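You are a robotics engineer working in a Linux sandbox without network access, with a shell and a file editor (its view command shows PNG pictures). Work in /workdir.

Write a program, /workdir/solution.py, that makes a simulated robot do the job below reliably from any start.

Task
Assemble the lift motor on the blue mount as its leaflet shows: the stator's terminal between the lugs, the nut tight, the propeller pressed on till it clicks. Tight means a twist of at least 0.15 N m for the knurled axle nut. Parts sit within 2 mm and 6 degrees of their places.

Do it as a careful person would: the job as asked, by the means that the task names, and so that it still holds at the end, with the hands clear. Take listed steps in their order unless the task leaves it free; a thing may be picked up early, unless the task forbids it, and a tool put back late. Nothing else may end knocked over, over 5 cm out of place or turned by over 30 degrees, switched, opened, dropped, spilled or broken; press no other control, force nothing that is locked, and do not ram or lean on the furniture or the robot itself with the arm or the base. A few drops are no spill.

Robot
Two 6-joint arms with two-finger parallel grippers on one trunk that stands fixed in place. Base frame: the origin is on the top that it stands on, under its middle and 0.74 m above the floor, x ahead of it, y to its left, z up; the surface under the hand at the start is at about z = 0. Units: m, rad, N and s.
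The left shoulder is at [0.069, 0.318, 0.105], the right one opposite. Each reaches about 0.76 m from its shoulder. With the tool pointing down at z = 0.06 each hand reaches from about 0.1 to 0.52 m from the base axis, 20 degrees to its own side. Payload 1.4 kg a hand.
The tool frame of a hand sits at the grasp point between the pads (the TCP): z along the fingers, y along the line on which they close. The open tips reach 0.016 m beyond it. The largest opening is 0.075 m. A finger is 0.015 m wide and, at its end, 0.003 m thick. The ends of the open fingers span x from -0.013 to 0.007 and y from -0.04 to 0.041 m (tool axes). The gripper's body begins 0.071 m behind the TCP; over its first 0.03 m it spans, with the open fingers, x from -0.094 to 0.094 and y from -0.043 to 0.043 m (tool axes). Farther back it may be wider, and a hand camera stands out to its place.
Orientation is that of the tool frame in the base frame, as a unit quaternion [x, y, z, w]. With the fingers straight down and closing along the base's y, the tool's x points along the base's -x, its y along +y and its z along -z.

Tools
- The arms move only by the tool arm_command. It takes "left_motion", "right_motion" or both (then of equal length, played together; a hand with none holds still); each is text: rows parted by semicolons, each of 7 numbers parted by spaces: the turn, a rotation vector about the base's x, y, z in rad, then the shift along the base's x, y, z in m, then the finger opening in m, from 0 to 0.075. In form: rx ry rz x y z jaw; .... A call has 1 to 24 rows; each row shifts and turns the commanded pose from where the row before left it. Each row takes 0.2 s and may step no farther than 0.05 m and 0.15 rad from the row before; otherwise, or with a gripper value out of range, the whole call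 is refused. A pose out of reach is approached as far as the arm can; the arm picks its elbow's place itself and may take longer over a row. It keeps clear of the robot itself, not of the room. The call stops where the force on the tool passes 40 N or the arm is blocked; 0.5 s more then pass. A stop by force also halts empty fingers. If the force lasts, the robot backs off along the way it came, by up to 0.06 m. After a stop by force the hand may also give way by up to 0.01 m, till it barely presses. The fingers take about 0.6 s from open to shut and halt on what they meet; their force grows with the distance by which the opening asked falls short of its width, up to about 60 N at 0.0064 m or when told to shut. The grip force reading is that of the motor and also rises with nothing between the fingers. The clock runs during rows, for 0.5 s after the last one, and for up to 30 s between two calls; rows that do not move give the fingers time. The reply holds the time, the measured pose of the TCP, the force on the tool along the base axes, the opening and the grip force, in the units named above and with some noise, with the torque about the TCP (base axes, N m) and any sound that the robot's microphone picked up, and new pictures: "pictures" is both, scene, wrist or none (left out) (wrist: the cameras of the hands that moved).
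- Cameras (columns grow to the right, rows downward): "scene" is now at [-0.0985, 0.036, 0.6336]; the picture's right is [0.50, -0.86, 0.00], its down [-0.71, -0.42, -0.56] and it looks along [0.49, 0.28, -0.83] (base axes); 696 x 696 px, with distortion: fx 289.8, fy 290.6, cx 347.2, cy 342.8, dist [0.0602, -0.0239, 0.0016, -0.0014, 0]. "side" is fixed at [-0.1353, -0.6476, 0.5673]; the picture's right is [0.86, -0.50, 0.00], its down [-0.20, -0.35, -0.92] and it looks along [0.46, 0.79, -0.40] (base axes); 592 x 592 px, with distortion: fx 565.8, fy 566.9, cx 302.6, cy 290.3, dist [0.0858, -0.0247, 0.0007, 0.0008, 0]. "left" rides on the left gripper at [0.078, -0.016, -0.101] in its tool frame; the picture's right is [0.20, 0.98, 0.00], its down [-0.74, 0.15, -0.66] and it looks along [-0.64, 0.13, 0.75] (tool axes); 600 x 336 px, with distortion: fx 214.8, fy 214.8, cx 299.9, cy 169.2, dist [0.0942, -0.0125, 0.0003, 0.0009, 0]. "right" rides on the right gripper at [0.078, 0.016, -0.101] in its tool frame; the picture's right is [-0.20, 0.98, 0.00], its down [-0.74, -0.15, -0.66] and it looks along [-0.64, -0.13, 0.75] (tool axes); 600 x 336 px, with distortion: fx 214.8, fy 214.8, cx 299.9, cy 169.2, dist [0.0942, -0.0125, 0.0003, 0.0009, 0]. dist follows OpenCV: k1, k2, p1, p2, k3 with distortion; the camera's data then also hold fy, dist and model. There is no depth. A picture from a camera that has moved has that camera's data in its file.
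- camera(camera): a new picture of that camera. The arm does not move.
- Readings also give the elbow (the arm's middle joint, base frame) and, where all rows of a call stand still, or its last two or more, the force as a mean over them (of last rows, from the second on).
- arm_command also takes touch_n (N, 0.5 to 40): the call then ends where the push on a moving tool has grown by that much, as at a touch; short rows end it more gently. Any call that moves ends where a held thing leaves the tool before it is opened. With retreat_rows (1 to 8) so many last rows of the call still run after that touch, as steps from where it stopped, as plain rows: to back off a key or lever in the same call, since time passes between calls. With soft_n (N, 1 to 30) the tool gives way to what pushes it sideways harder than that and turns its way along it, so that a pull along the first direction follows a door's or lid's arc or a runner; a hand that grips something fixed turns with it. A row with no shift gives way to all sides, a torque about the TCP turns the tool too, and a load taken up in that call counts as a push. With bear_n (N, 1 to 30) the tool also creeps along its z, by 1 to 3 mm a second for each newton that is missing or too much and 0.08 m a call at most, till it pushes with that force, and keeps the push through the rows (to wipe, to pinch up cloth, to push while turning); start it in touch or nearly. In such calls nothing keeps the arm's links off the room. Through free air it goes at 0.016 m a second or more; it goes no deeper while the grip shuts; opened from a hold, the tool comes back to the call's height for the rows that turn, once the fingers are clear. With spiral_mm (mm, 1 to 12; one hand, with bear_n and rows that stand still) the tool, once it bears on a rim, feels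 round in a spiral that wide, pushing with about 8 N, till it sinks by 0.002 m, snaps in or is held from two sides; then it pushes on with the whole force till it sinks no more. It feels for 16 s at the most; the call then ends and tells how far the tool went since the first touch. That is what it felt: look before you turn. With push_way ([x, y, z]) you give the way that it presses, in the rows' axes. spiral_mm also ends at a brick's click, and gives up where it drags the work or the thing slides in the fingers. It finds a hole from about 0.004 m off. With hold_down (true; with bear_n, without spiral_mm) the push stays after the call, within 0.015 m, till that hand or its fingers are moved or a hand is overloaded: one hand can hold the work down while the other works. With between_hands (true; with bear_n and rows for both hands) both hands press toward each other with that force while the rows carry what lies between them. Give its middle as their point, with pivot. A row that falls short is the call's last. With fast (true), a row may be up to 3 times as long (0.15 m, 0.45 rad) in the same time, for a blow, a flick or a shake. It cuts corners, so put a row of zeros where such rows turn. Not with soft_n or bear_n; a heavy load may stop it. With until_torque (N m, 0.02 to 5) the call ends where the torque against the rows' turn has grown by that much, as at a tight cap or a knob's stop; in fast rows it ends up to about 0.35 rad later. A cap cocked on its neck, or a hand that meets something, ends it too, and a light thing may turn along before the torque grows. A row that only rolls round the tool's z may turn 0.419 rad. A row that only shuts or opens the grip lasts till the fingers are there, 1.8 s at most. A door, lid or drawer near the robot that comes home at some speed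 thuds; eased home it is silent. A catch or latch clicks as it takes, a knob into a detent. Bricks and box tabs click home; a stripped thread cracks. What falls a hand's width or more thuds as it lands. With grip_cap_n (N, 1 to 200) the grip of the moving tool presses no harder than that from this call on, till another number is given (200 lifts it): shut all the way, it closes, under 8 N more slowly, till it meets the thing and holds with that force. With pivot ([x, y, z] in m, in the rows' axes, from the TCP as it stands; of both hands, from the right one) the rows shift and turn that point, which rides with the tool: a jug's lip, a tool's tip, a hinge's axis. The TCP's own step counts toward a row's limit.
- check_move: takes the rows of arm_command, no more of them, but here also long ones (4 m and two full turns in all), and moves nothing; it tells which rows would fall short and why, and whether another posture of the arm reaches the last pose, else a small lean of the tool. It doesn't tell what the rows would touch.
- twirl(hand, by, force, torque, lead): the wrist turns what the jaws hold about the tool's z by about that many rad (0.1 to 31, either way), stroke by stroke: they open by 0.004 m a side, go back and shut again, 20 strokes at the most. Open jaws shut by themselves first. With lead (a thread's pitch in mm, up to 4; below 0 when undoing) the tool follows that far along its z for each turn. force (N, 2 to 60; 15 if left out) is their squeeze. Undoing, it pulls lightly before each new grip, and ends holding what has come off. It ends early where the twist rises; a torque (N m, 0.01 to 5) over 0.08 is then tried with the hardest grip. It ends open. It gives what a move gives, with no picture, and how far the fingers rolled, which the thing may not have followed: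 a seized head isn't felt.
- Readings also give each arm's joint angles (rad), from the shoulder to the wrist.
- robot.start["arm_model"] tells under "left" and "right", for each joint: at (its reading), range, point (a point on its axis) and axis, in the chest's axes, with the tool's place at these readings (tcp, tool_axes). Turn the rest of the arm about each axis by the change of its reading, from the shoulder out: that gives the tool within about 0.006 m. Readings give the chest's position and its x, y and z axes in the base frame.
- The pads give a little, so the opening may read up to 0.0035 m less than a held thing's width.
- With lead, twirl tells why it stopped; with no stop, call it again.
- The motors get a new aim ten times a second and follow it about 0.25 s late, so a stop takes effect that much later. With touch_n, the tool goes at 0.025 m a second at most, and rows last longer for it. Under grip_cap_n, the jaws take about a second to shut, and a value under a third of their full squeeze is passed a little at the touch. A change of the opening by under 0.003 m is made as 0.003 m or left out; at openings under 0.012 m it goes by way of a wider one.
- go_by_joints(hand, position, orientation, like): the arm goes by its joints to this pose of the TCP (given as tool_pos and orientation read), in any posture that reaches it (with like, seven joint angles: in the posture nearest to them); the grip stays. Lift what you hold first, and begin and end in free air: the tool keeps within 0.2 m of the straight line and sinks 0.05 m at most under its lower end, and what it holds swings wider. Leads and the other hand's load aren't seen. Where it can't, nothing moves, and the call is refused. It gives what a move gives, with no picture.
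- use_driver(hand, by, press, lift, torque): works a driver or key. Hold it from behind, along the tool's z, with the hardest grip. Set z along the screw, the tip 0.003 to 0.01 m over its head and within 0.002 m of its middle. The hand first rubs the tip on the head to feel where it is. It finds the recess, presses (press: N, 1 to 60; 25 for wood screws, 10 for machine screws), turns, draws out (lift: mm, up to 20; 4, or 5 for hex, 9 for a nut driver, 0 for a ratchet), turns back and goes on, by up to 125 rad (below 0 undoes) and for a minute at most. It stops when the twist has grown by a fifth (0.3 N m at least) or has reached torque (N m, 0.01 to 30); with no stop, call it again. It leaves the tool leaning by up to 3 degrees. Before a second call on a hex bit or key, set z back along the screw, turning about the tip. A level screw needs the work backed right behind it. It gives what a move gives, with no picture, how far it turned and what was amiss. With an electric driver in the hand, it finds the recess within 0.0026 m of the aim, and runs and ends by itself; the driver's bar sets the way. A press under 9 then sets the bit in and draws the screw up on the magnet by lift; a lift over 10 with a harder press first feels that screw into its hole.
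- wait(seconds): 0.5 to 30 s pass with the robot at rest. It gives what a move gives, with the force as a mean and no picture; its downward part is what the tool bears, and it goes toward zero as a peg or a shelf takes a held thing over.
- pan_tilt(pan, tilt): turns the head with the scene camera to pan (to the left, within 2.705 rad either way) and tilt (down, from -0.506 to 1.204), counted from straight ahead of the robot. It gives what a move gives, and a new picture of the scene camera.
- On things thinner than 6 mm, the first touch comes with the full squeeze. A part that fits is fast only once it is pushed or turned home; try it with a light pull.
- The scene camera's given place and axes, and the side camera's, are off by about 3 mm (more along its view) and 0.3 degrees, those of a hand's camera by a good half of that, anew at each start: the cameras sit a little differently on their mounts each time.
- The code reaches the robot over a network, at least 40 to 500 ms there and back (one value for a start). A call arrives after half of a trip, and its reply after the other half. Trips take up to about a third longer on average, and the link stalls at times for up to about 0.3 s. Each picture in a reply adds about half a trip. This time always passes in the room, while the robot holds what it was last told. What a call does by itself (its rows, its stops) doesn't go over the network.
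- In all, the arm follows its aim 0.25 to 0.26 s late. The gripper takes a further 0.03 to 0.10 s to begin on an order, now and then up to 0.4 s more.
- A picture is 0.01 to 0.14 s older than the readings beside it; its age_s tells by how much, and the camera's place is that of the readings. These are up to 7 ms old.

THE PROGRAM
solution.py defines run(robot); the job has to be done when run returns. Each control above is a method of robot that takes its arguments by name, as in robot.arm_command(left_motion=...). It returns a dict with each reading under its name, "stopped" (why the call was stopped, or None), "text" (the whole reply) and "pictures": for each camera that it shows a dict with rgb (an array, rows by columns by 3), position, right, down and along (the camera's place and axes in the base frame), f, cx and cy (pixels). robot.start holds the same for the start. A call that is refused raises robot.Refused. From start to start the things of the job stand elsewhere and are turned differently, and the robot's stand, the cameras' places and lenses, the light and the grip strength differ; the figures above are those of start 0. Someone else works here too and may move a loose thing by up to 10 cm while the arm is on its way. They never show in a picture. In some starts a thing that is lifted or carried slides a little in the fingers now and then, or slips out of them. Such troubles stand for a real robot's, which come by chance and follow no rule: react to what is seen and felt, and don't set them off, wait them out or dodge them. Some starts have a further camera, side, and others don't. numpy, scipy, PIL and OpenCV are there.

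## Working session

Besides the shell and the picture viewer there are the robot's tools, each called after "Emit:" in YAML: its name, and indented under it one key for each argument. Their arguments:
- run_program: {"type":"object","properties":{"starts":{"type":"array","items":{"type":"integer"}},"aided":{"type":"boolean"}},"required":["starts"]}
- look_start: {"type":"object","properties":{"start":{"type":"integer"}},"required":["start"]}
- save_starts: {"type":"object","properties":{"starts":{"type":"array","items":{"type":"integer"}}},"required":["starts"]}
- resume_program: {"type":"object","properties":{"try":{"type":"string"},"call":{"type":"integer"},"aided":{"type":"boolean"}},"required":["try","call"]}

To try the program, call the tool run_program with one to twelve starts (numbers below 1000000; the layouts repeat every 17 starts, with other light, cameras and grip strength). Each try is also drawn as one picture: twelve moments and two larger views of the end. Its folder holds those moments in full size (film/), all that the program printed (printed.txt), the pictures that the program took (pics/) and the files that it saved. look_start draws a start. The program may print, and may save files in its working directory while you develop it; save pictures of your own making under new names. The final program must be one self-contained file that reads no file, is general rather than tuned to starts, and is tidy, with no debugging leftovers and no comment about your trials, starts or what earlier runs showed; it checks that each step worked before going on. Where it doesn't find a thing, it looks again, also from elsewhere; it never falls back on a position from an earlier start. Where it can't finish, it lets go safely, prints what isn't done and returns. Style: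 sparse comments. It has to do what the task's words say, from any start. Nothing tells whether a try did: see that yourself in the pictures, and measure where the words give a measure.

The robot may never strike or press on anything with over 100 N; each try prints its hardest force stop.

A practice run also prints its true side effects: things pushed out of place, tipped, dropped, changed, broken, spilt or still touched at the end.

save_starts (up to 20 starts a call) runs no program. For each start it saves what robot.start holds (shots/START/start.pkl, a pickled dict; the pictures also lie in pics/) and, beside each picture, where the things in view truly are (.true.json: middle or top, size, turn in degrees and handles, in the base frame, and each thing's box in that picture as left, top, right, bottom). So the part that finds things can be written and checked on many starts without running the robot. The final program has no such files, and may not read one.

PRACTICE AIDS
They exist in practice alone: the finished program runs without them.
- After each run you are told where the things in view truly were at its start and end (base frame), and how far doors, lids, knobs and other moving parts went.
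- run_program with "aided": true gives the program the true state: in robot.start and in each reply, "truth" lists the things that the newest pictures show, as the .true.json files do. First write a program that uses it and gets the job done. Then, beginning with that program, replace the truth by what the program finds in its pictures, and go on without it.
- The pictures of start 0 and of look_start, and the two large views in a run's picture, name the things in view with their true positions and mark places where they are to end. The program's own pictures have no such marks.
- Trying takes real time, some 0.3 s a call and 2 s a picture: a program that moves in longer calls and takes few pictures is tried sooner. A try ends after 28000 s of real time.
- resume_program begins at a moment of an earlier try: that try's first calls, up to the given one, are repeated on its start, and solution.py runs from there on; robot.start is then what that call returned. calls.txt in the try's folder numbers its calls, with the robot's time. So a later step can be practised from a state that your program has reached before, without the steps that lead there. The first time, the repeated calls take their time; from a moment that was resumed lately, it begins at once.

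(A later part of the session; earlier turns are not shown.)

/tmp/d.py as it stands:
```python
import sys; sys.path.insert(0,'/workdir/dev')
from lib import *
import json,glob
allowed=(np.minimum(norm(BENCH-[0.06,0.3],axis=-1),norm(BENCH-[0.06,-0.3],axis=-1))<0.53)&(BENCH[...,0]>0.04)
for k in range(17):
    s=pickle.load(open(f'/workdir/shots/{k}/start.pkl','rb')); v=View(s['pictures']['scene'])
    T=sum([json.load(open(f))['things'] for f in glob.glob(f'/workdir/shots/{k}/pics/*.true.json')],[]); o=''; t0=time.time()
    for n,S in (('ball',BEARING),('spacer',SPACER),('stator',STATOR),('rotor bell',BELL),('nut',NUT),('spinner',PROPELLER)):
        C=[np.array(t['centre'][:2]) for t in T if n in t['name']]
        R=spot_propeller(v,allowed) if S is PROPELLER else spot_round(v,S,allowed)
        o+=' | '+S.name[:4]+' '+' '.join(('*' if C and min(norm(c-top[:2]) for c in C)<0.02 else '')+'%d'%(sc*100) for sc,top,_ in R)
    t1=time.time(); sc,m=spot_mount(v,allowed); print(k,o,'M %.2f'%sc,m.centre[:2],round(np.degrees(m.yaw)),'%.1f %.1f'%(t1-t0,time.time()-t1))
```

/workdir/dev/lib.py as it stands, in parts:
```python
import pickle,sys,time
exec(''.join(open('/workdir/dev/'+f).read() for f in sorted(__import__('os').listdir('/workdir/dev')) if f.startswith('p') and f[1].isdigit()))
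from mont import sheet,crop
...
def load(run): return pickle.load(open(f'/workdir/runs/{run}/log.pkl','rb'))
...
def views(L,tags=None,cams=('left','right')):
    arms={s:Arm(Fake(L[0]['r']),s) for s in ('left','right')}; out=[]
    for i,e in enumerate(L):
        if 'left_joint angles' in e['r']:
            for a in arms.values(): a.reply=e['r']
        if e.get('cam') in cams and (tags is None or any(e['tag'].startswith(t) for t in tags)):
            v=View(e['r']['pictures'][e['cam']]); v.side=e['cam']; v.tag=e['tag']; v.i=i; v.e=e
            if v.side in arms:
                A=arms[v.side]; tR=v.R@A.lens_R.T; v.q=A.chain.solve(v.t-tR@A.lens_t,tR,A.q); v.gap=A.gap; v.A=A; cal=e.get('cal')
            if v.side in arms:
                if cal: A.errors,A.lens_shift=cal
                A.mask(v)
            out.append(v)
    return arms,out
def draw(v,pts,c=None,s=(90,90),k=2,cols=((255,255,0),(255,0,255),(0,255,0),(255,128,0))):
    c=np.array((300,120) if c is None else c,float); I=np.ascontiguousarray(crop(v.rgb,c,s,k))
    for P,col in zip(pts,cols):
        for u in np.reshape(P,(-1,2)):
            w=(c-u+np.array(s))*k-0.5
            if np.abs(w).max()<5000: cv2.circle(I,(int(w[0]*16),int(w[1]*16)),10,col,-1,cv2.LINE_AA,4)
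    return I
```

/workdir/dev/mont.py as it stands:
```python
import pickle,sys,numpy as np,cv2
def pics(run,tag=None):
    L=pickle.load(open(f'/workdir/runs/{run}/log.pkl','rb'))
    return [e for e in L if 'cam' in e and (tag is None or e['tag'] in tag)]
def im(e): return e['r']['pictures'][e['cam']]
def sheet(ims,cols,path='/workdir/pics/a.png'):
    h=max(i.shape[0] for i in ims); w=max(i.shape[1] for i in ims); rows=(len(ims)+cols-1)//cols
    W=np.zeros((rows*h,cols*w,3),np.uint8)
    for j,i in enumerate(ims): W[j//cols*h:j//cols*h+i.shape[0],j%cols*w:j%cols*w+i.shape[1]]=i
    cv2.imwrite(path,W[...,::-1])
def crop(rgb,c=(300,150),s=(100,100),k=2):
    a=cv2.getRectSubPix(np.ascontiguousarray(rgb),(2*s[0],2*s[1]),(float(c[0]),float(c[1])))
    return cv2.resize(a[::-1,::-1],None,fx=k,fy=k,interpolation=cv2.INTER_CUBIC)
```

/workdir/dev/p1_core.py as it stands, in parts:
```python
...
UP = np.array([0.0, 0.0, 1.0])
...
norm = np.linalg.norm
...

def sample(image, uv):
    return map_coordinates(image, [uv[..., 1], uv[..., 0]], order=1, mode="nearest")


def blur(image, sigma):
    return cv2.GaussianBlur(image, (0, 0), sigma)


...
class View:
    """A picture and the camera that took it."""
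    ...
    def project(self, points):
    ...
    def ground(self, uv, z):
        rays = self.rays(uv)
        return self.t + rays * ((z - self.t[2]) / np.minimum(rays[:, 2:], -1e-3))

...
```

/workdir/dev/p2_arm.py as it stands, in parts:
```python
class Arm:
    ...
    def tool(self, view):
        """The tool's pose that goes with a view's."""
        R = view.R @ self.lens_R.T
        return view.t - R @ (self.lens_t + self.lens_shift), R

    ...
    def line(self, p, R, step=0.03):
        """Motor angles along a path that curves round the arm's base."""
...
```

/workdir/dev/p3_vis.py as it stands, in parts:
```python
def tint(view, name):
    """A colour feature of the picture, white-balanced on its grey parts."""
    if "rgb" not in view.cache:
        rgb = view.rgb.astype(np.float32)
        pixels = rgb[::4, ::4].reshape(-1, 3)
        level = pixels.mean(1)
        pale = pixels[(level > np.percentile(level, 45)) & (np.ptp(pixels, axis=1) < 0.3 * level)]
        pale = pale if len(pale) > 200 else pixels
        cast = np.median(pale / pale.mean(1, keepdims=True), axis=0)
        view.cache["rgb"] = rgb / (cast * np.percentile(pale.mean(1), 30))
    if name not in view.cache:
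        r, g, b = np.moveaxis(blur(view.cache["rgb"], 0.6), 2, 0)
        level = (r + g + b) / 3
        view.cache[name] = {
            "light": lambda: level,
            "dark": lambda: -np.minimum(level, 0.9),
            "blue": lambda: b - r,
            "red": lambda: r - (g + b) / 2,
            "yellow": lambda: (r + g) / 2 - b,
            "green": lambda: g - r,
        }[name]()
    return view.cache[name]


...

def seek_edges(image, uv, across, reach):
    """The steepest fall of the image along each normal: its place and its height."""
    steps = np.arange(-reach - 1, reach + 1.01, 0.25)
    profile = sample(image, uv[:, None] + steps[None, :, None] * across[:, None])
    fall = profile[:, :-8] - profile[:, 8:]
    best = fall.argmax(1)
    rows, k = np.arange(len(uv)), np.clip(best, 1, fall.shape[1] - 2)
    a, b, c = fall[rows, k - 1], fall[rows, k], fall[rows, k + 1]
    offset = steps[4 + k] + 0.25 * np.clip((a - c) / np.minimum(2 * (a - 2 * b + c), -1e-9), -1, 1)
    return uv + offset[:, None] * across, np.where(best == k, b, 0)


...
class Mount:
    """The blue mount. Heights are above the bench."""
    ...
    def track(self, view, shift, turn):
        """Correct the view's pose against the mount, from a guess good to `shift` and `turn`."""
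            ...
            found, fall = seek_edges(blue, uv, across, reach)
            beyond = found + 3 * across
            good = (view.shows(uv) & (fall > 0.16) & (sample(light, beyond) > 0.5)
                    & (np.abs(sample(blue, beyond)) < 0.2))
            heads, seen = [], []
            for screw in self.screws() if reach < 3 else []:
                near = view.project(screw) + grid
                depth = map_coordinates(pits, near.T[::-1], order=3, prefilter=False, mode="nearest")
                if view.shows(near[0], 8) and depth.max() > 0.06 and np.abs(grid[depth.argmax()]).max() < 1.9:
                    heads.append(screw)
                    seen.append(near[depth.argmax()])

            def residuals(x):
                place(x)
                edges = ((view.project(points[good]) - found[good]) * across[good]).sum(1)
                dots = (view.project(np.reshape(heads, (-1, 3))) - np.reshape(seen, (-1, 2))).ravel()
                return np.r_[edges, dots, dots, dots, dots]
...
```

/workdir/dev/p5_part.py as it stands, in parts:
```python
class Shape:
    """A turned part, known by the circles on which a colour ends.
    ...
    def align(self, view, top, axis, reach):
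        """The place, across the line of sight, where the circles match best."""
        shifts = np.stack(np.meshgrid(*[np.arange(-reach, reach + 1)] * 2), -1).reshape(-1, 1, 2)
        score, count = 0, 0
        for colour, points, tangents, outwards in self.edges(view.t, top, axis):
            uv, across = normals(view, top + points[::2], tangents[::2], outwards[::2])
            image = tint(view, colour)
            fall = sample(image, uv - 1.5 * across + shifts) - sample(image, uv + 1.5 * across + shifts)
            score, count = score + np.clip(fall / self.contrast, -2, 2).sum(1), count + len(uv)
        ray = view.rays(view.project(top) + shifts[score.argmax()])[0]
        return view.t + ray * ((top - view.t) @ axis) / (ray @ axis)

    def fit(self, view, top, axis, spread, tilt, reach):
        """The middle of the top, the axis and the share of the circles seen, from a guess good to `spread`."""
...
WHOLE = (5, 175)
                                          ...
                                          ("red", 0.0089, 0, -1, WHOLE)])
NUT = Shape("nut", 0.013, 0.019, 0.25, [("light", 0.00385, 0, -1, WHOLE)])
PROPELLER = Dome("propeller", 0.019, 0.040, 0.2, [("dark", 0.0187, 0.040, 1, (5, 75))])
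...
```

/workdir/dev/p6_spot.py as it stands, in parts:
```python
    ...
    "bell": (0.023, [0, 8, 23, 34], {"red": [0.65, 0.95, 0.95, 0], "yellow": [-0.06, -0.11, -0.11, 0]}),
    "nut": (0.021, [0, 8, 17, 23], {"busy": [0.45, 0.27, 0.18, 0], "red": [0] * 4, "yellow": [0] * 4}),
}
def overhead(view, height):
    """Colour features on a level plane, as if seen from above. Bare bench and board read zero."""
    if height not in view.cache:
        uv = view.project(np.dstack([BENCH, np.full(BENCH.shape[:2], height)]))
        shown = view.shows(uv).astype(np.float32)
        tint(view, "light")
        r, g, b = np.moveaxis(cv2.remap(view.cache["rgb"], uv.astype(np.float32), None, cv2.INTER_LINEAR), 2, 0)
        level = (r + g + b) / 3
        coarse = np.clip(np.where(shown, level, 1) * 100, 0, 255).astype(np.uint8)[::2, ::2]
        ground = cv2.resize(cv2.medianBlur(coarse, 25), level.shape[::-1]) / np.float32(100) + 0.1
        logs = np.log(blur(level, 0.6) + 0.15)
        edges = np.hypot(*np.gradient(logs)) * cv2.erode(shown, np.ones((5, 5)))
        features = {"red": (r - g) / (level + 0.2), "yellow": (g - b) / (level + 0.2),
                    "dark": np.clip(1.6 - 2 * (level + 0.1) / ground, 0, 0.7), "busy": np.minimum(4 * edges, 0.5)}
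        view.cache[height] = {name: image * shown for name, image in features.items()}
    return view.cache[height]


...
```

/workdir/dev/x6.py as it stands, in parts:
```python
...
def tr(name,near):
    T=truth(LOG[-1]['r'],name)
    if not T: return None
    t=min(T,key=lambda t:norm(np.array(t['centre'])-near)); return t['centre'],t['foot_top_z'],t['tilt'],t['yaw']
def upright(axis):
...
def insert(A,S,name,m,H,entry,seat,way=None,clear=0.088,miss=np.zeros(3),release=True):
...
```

```bash
cd /workdir; cat > /tmp/ov.py <<'E'
import sys; sys.path.insert(0,'/workdir/dev')
from lib import *
ims=[]
for k in range(17):
    s=pickle.load(open(f'/workdir/shots/{k}/start.pkl','rb')); v=View(s['pictures']['scene'])
    uv=v.project(np.dstack([BENCH,np.full(BENCH.shape[:2],0.01)])).astype(np.float32)
    I=cv2.remap(v.rgb,uv,None,cv2.INTER_LINEAR)[::-1,::-1].copy(); I=cv2.resize(I,None,fx=.75,fy=.75,interpolation=cv2.INTER_AREA)
    cv2.putText(I,str(k),(5,20),0,.7,(255,255,0),2); ims.append(I)
sheet(ims,3)
E
python /tmp/ov.py
```

```text
(no output)
```

View /workdir/pics/a.png

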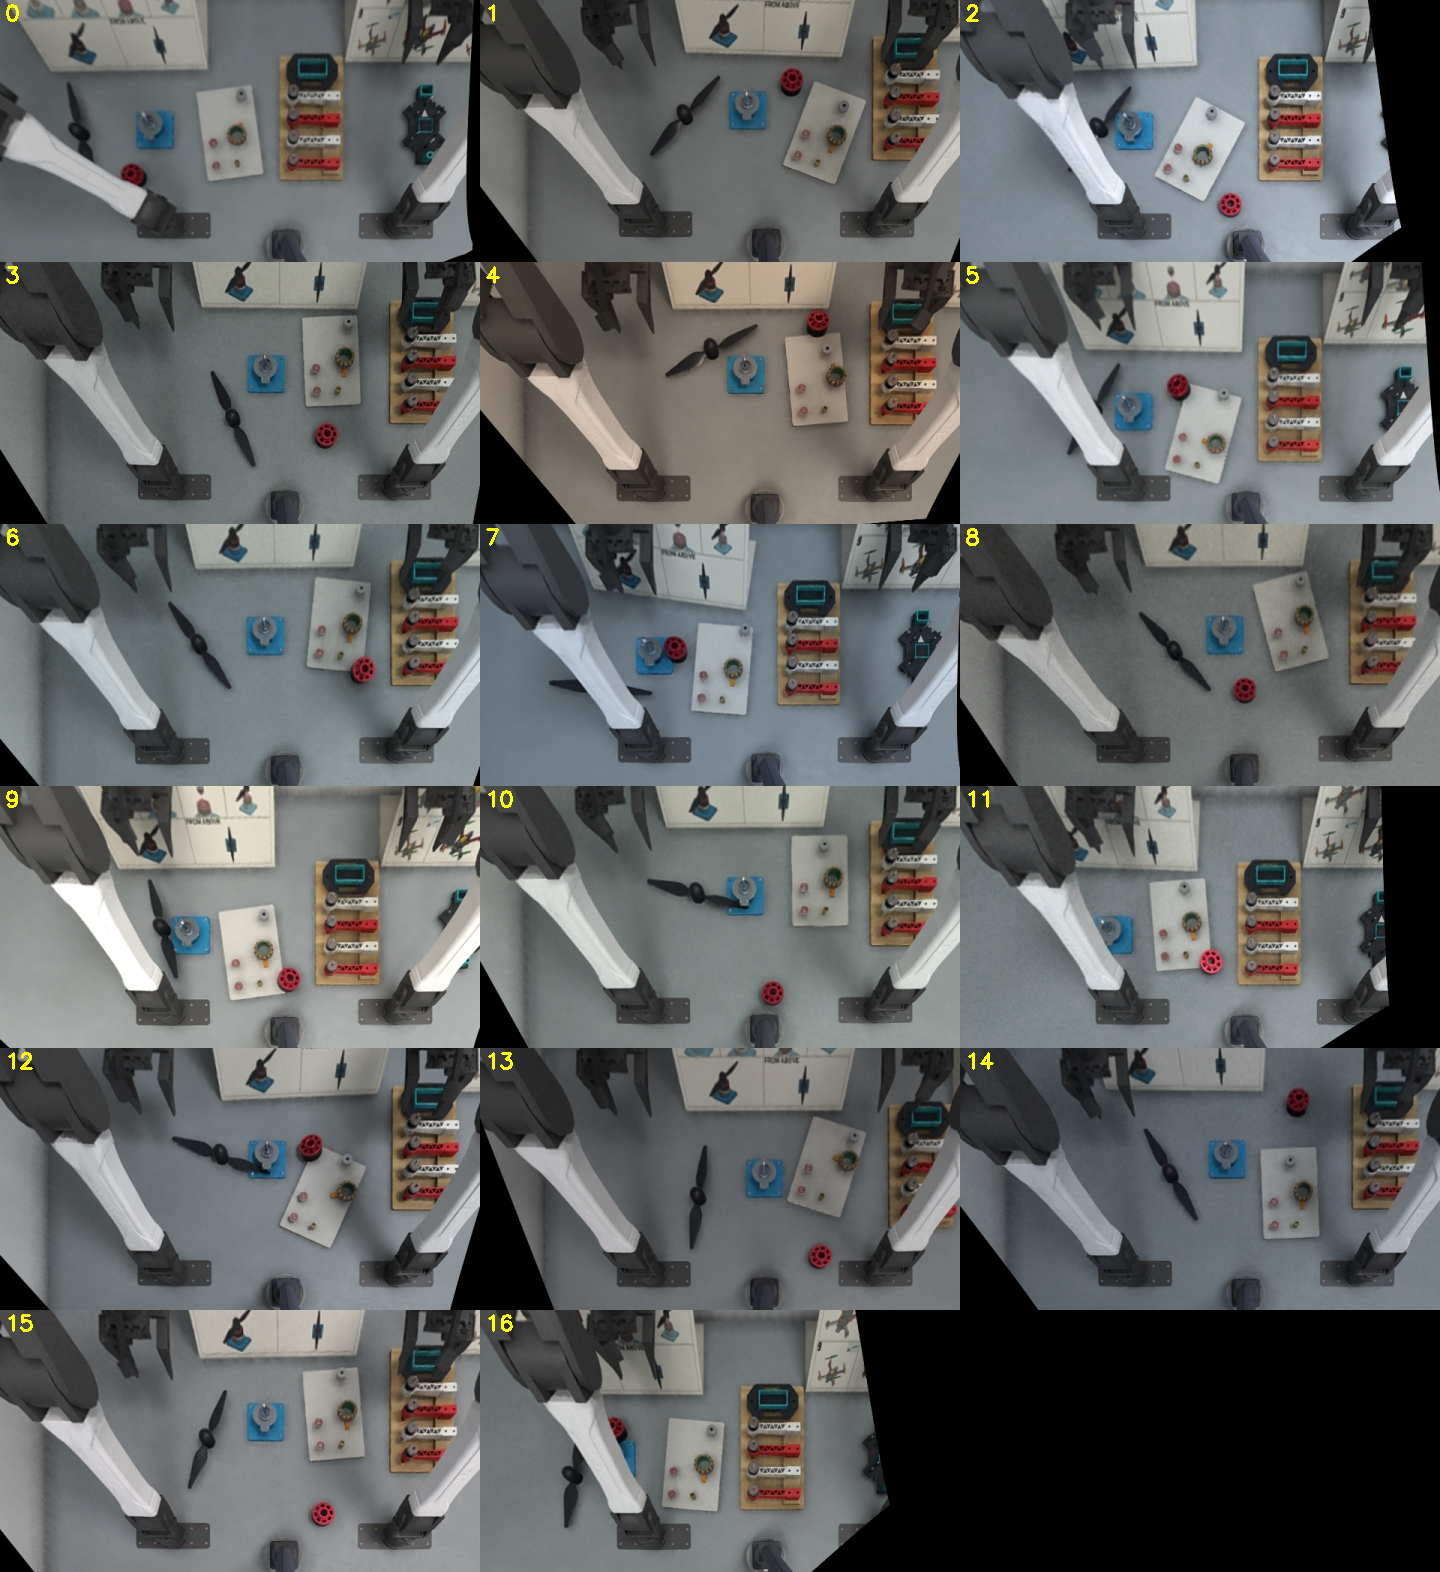

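```bash
cd /workdir; cat > /tmp/n.py <<'E'
import sys; sys.path.insert(0,'/workdir/dev')
from lib import *
ims=[]
for run in ('005_start3','006_start2','006_start8','008_start0'):
    L=load(run); arms,V=views(L)
    print(run,[(v.i,v.tag) for v in V if 'nut' in v.tag or 'twirl' in v.tag])
    for v in V:
        if 'nut' in v.tag or 'twirl' in v.tag:
            T=[t for t in v.e['r'].get('truth',[]) if 'nut' in t['name']]
            if not T: continue
            b=T[0]['box']; c=v.project(np.array(T[0]['centre']))
            ims.append(crop(v.rgb,c,(45,45),3))
sheet(ims,6); print(len(ims))
E
python /tmp/n.py; grep -il "moved" runs/*/printed.txt
```

```text
Traceback (most recent call last):
  File "/tmp/n.py", line 5, in <module>
    L=load(run); arms,V=views(L)
                        ~~~~~^^^
  File "/workdir/dev/lib.py", line 9, in views
    arms={s:Arm(Fake(L[0]['r']),s) for s in ('left','right')}; out=[]
            ~~~^^^^^^^^^^^^^^^^^^^
  File "<string>", line 162, in __init__
  File "<string>", line 63, in __init__
KeyError: 'arm_model'
```

View /workdir/pics/a.png

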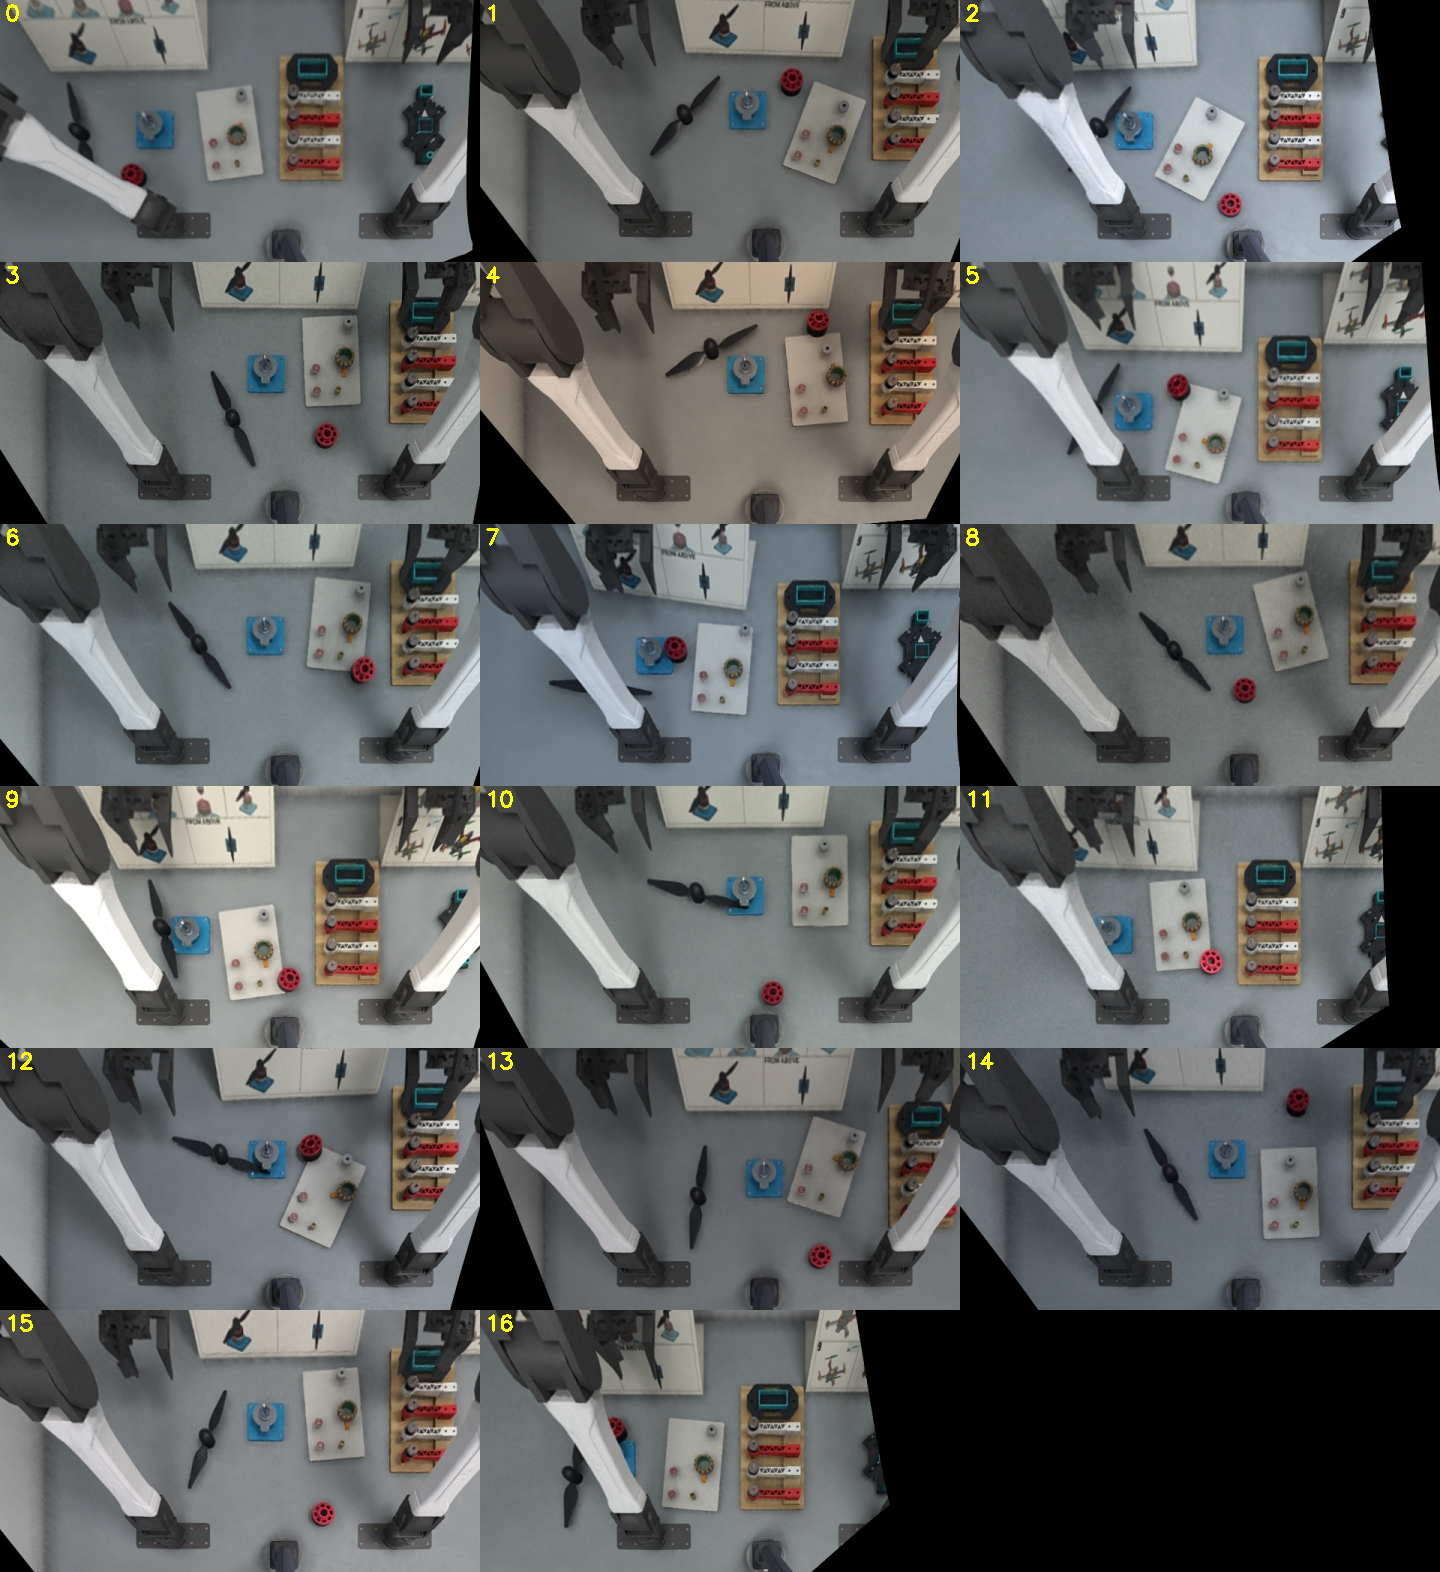

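```bash
cd /workdir; sed -i "s/'005_start3',//" /tmp/n.py; python /tmp/n.py
```

```text
006_start2 []
006_start8 [(92, 'nut'), (94, 'nut'), (96, 'nut'), (98, 'nut')]Traceback (most recent call last):
  File "/tmp/n.py", line 11, in <module>
    b=T[0]['box']; c=v.project(np.array(T[0]['centre']))
      ~~~~^^^^^^^
KeyError: 'box'
```

```bash
cd /workdir; cat > /tmp/n.py <<'E'
import sys; sys.path.insert(0,'/workdir/dev')
from lib import *
ims=[]
for run in ('006_start8','008_start0'):
    L=load(run); arms,V=views(L)
    for v in V:
        if 'nut' in v.tag or 'twirl' in v.tag:
            ims.append(crop(v.rgb,(295,118),(50,50),3)); print(v.i,v.tag,end='; ')
sheet(ims,5); print(len(ims))
E
python /tmp/n.py
```

```text
92 nut; 94 nut; 96 nut; 98 nut; 159 nut_hover; 161 nut_at; 163 nut_at; 165 nut_at; 167 nut_grip; 169 nut_lift; 173 nut_over; 175 nut_over; 180 nut_enter; 182 twirl; 184 twirl; 186 twirl; 188 twirl; 191 twirl; 18
```

View /workdir/pics/a.png

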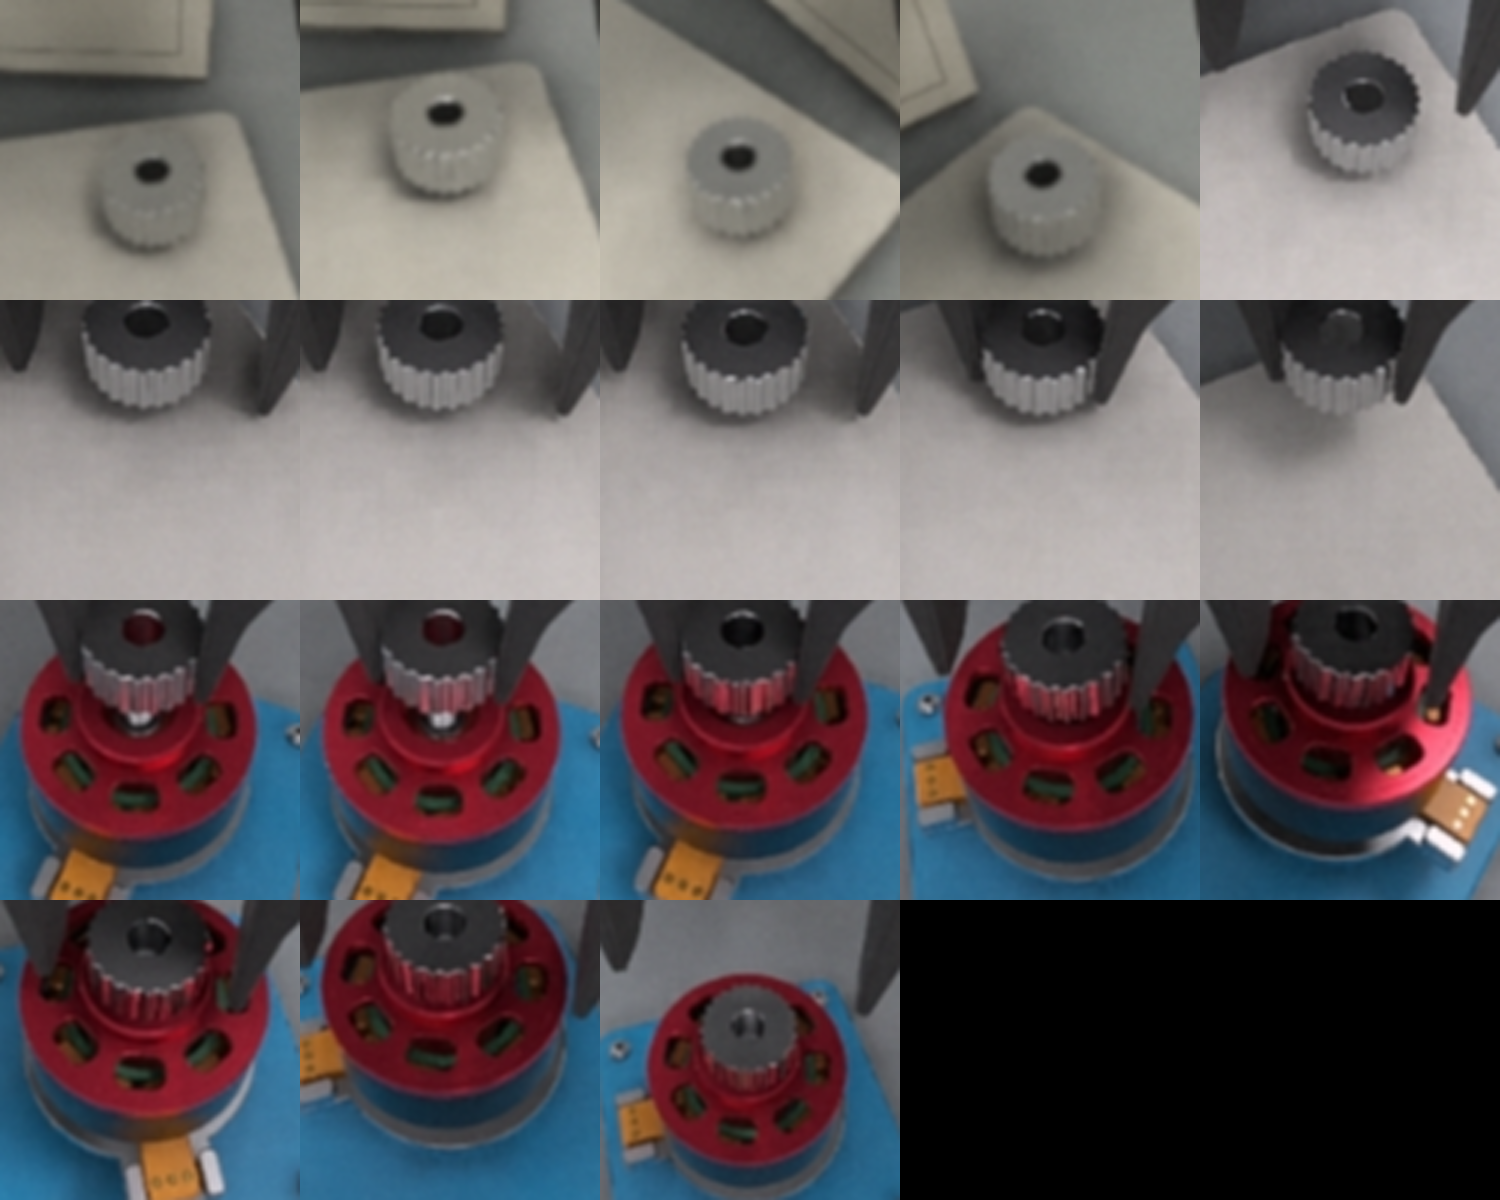

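```bash
cd /workdir; cat > /tmp/n2.py <<'E'
import sys; sys.path.insert(0,'/workdir/dev')
from lib import *
import json,glob
ims=[]
for k in range(17):
    s=pickle.load(open(f'/workdir/shots/{k}/start.pkl','rb')); v=View(s['pictures']['scene'])
    T=[t for t in json.load(open(f'/workdir/shots/{k}/pics/000_scene.true.json'))['things'] if 'nut' in t['name']][0]
    ims.append(crop(v.rgb,v.project(np.array(T['centre'])),(20,20),6)[::-1,::-1])
sheet(ims,6)
E
python /tmp/n2.py
```

```text
(no output)
```

View /workdir/pics/a.png

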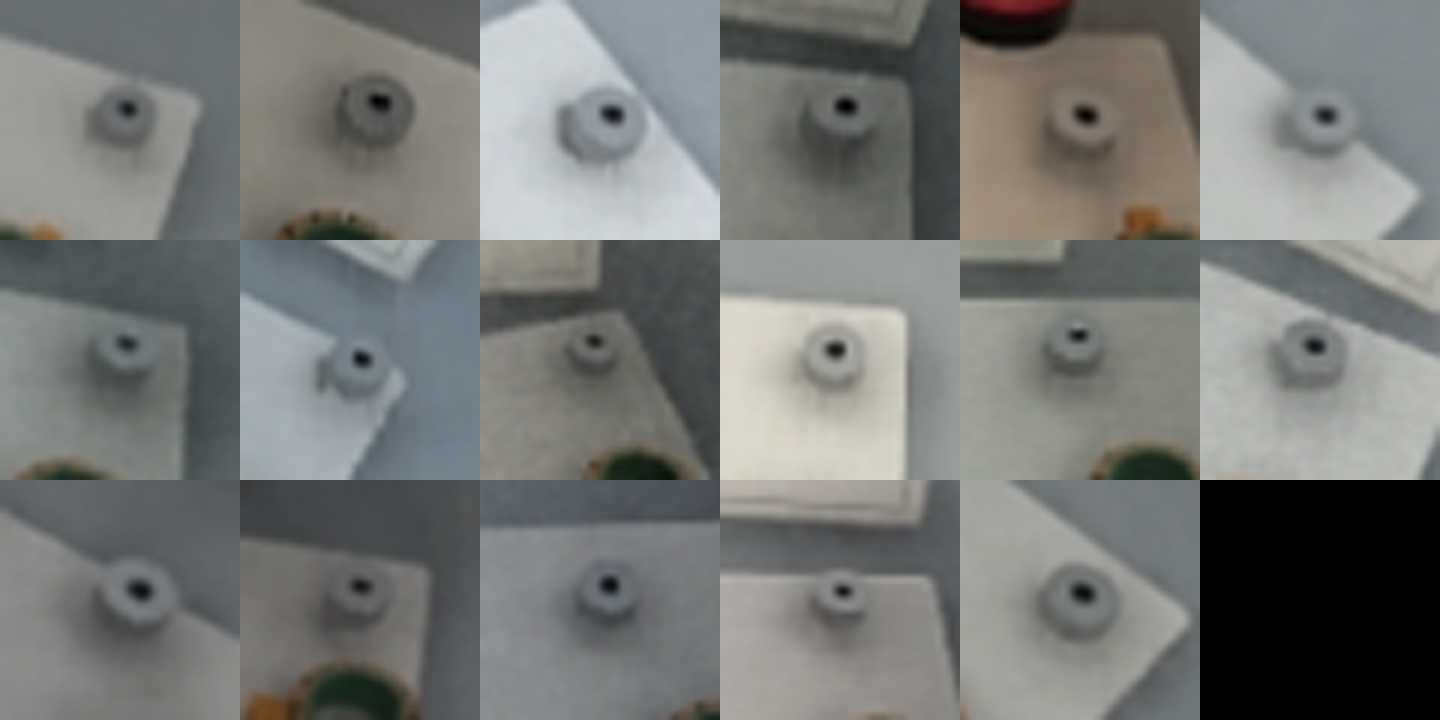

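```bash
cd /workdir; python - <<'E'
import re
s=open('dev/p6_spot.py').read()
s=s.replace('''"nut": (0.021, [0, 8, 17, 23], {"busy": [0.45, 0.27, 0.18, 0], "red": [0] * 4, "yellow": [0] * 4}),''',
'''"nut": (0.026, [0, 2, 4, 7, 12], {"pit": [0.8, 0.62, 0.15, -0.15, 0], "red": [0] * 5, "yellow": [0] * 5}),''')
s=s.replace('''        logs = np.log(blur(level, 0.6) + 0.15)
        edges = np.hypot(*np.gradient(logs)) * cv2.erode(shown, np.ones((5, 5)))
''','''        logs = np.log(level + 0.15)
''')
s=s.replace('''"busy": np.minimum(4 * edges, 0.5)}''','''"pit": blur(logs, 2) - logs}''')
open('dev/p6_spot.py','w').write(s)
E
python /tmp/d.py | sed 's/.*| nut/nut/'
```

```text
nut *64 42 | prop *77 54 54 53 M 0.80 [0.316 0.348] 0 0.5 1.1
nut *73 50 43 42 | prop *83 54 52 48 M 0.84 [0.368 0.046] 0 0.4 1.0
nut *70 53 47 44 | prop *60 57 55 51 M 0.82 [0.314 0.298] 0 0.4 1.0
nut *73 43 42 41 | prop *91 59 52 51 M 0.85 [0.364 0.05 ] 0 0.4 1.0
nut *82 52 49 47 | prop *83 50 48 47 M 0.85 [0.362 0.05 ] 0 0.4 1.0
nut *75 46 42 42 | prop 64 *60 55 55 M 0.82 [0.264 0.298] 0 0.4 1.1
nut *62 45 42 41 | prop *92 58 54 48 M 0.83 [0.364 0.052] 0 0.4 1.0
nut *71 45 44 43 | prop 59 *58 53 53 M 0.51 [0.312 0.316] 8 0.4 1.0
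nut *61 43 43 40 | prop *88 60 47 46 M 0.83 [0.368 0.054] 0 0.4 1.0
nut *75 49 47 43 | prop *88 61 57 56 M 0.82 [0.264 0.252] 0 0.4 1.0
nut *68 48 47 | prop *88 54 47 46 M 0.80 [0.368 0.052] 0 0.4 1.1
nut *62 44 43 40 | prop 66 62 53 50 M 0.66 [0.266 0.35 ] 0 0.4 1.1
nut *77 45 45 42 | prop *88 56 53 51 M 0.80 [0.366 0.046] 0 0.4 1.1
nut *69 49 46 44 | prop *85 61 53 50 M 0.84 [0.314 0.   ] 0 0.4 1.1
nut *79 48 41 41 | prop *92 53 52 49 M 0.84 [0.366 0.046] 0 0.4 1.2
nut *71 48 45 43 | prop *89 52 51 47 M 0.84 [0.364 0.052] 0 0.4 1.2
nut *74 56 53 44 | prop *78 76 72 55 M 0.49 [0.28  0.326] 22 0.4 1.0
```

```bash
cd /workdir; python - <<'E'
s=open('dev/p1_core.py').read()
s=s.replace('''def sample(image, uv):
    return map''','''def sample(image, uv):
    if image.ndim == 3:
        return np.stack([sample(layer, uv) for layer in np.moveaxis(image, 2, 0)], -1)
    return map''')
open('dev/p1_core.py','w').write(s)
s=open('dev/p3_vis.py').read()
s=s.replace('''            "green": lambda: g - r,
''','''            "green": lambda: g - r,
            "any": lambda: np.log(np.dstack([r, g, b]) + 0.2) / 1.7,
''')
s=s.replace('''def seek_edges(''','''def contrast(image, inner, outer):
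    """How far the image falls between two places; with several layers, how much it changes."""
    fall = sample(image, inner) - sample(image, outer)
    return norm(fall, axis=-1) if image.ndim == 3 else fall


def seek_edges(''')
s=s.replace('''    profile = sample(image, uv[:, None] + steps[None, :, None] * across[:, None])
    fall = profile[:, :-8] - profile[:, 8:]
''','''    line = uv[:, None] + steps[None, :, None] * across[:, None]
    fall = contrast(image, line[:, :-8], line[:, 8:])
''')
open('dev/p3_vis.py','w').write(s)
s=open('dev/p5_part.py').read()
s=s.replace('''            image = tint(view, colour)
            fall = sample(image, uv - 1.5 * across + shifts) - sample(image, uv + 1.5 * across + shifts)
''','''            fall = contrast(tint(view, colour), uv - 1.5 * across + shifts, uv + 1.5 * across + shifts)
''')
s=s.replace('''NUT = Shape("nut", 0.013, 0.019, 0.25, [("light", 0.00385, 0, -1, WHOLE)])''',
'''NUT = Shape("nut", 0.013, 0.019, 0.16, [("any", 0.00385, 0, -1, WHOLE), ("any", 0.0124, 0, 1, WHOLE),
                                        ("any", 0.0124, 0.0135, 1, (5, 70))])''')
open('dev/p5_part.py','w').write(s)
E
cat > /tmp/n.py <<'E'
import sys; sys.path.insert(0,'/workdir/dev')
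from lib import *
ims=[]
mm=lambda v:(np.asarray(v)*1000).round(1)
for run in ('006_start8','008_start0'):
    L=load(run)
    if run[2]=='8':
        for e in L: e['cal']=(np.array([0.6,-23.9,17.,14.1,-6.3,10.2,2.1,1.1,4.9,5.6,-2.2,2.4])/1000,np.array([3.2,1.4,-0.9])/1000)
    arms,V=views(L); m=Mount([0.3146,0.3467],0)
    for v in V:
        if 'nut' in v.tag or 'twirl' in v.tag:
            t=[t for t in v.e['r']['truth'] if 'nut' in t['name']][0]; T=np.r_[t['centre'][:2],t['foot_top_z'][1]]
            if run[2]=='8': T[:2]-=[0.0024,0.0033]
            if v.i>170: m.track(v,0.004,0.015)
            g=T.copy()
            if run[2]=='6':
                g=v.ground([[295,118]],0.027)[0]
            top,ax,sh=NUT.fit(v,g,UP,[0.01,0.01,0.01],0.02,25 if run[2]=='6' else 10); p,R=v.A.tool(v)
            print(v.i,v.tag,mm(top-T),'tool',mm(R.T@(top-p)),round(sh,2),round(v.debug[3][5],2))
            P=np.concatenate([v.project(top+e[1]) for e in NUT.edges(v.t,top,ax)])
            ims.append(draw(v,[P,v.debug[0][:,3:5]],v.project(top-ax*0.005),(35,35),4))
sheet(ims,5); print(len(ims))
E
python /tmp/n.py
```

```text
92 nut [ 6.3 -1.9 -5. ] tool [ 4.6 -4.2 55.3] 0.3 0.03
94 nut [-6.1 -2.9  7. ] tool [ 8.3 -1.  19. ] 0.27 0.05
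96 nut [ 3.3  3.6 -4. ] tool [ 5.  -0.4 45.3] 0.56 0.02
98 nut [ 3.6 -2.  -4.6] tool [ 9.7 -0.4 44.7] 0.44 0.0
159 nut_hover [-1.1 -1.1 -1. ] tool [ 0.2 -4.8 25.7] 0.76 -0.01
161 nut_at [-0.9 -0.7 -1.4] tool [-0.9 -0.2  0.2] 0.73 -0.01
163 nut_at [-1.5 -0.2  0.4] tool [-1.   1.1  1.5] 0.74 -0.0
165 nut_at [-0.3 -0.3  0.1] tool [-0.7  0.1  2.7] 0.76 -0.01
167 nut_grip [ 0.5  0.1 -0.6] tool [-1.2  0.8  3.5] 0.77 0.01
169 nut_lift [ 0.4  0.9 -0.1] tool [-1.2  0.7  3.3] 0.63 -0.03Traceback (most recent call last):
  File "/tmp/n.py", line 14, in <module>
    if v.i>170: m.track(v,0.004,0.015)
                ~~~~~~~^^^^^^^^^^^^^^^
  File "<string>", line 466, in track
  File "<string>", line 150, in shows
  File "<string>", line 54, in sample
    raise RuntimeError('input and output rank must be > 0')
RuntimeError: input and output rank must be > 0
```

View /workdir/pics/a.png

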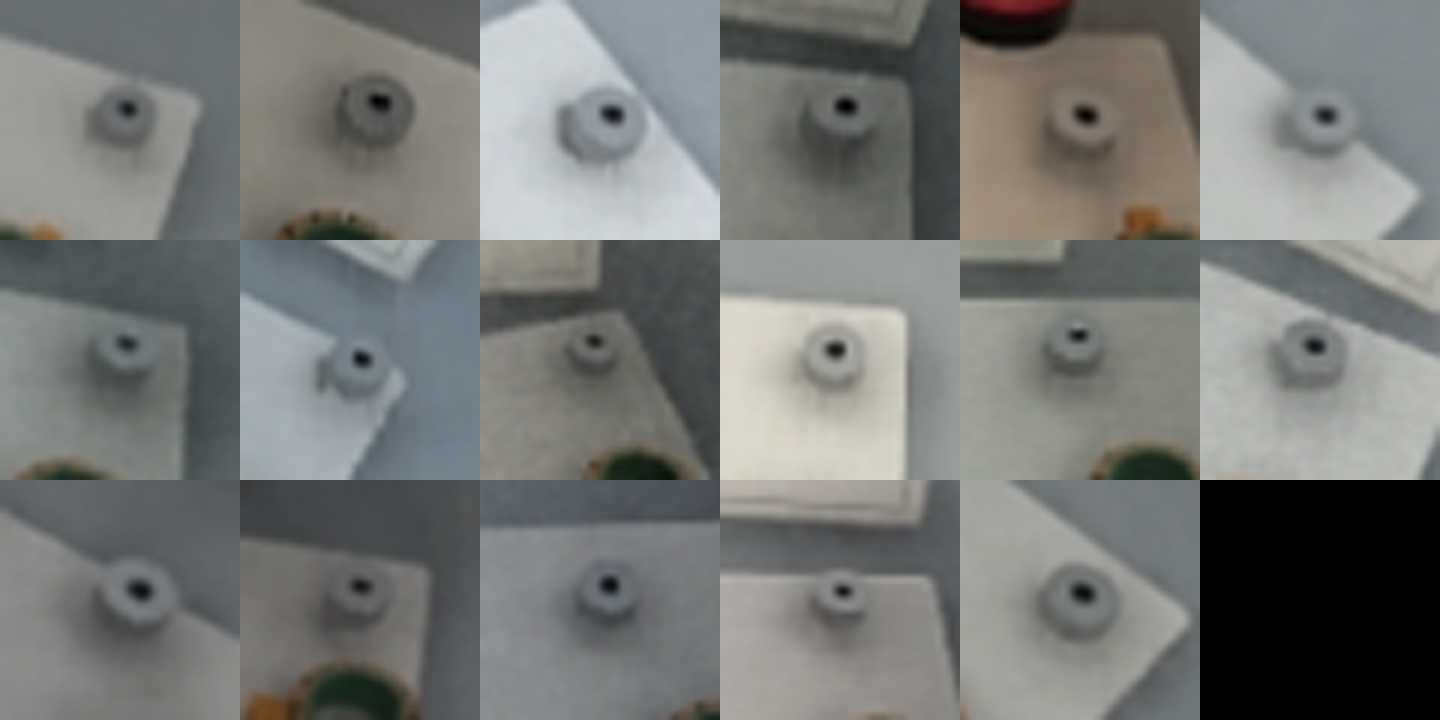

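```bash
cd /workdir; sed -i 's/view.shows(near\[0\], 8) and/view.shows(near).all() and/' dev/p3_vis.py; python /tmp/n.py
```

```text
92 nut [ 6.3 -1.9 -5. ] tool [ 4.6 -4.2 55.3] 0.3 0.03
94 nut [-6.1 -2.9  7. ] tool [ 8.3 -1.  19. ] 0.27 0.05
96 nut [ 3.3  3.6 -4. ] tool [ 5.  -0.4 45.3] 0.56 0.02
98 nut [ 3.6 -2.  -4.6] tool [ 9.7 -0.4 44.7] 0.44 0.0
159 nut_hover [-1.1 -1.1 -1. ] tool [ 0.2 -4.8 25.7] 0.76 -0.01
161 nut_at [-0.9 -0.7 -1.4] tool [-0.9 -0.2  0.2] 0.73 -0.01
163 nut_at [-1.5 -0.2  0.4] tool [-1.   1.1  1.5] 0.74 -0.0
165 nut_at [-0.3 -0.3  0.1] tool [-0.7  0.1  2.7] 0.76 -0.01
167 nut_grip [ 0.5  0.1 -0.6] tool [-1.2  0.8  3.5] 0.77 0.01
169 nut_lift [ 0.4  0.9 -0.1] tool [-1.2  0.7  3.3] 0.63 -0.03
173 nut_over [ 0.5  0.4 -1.1] tool [-0.4  0.7  2.8] 0.69 -0.05
175 nut_over [ 0.1  0.5 -0.5] tool [-0.6  0.7  2.9] 0.72 -0.03
180 nut_enter [ 1.1 -0.  -1.1] tool [-0.8  0.5  3.7] 0.75 -0.02
182 twirl [ 0.   1.2 -1.5] tool [-0.9 -3.9  4.4] 0.63 0.01
184 twirl [ 0.5 -1.2 -0.8] tool [-3.  -1.7  3.7] 0.64 -0.02
186 twirl [-3.4  1.   6.1] tool [ 4.4 -1.3 -0.7] 0.43 0.02
188 twirl [-1.1 -3.8  4.5] tool [0.1 0.  0.1] 0.53 0.0
191 twirl [-1.4 -4.5  7.9] tool [-1.5 -1.3 44. ] 0.64 0.03
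18
```

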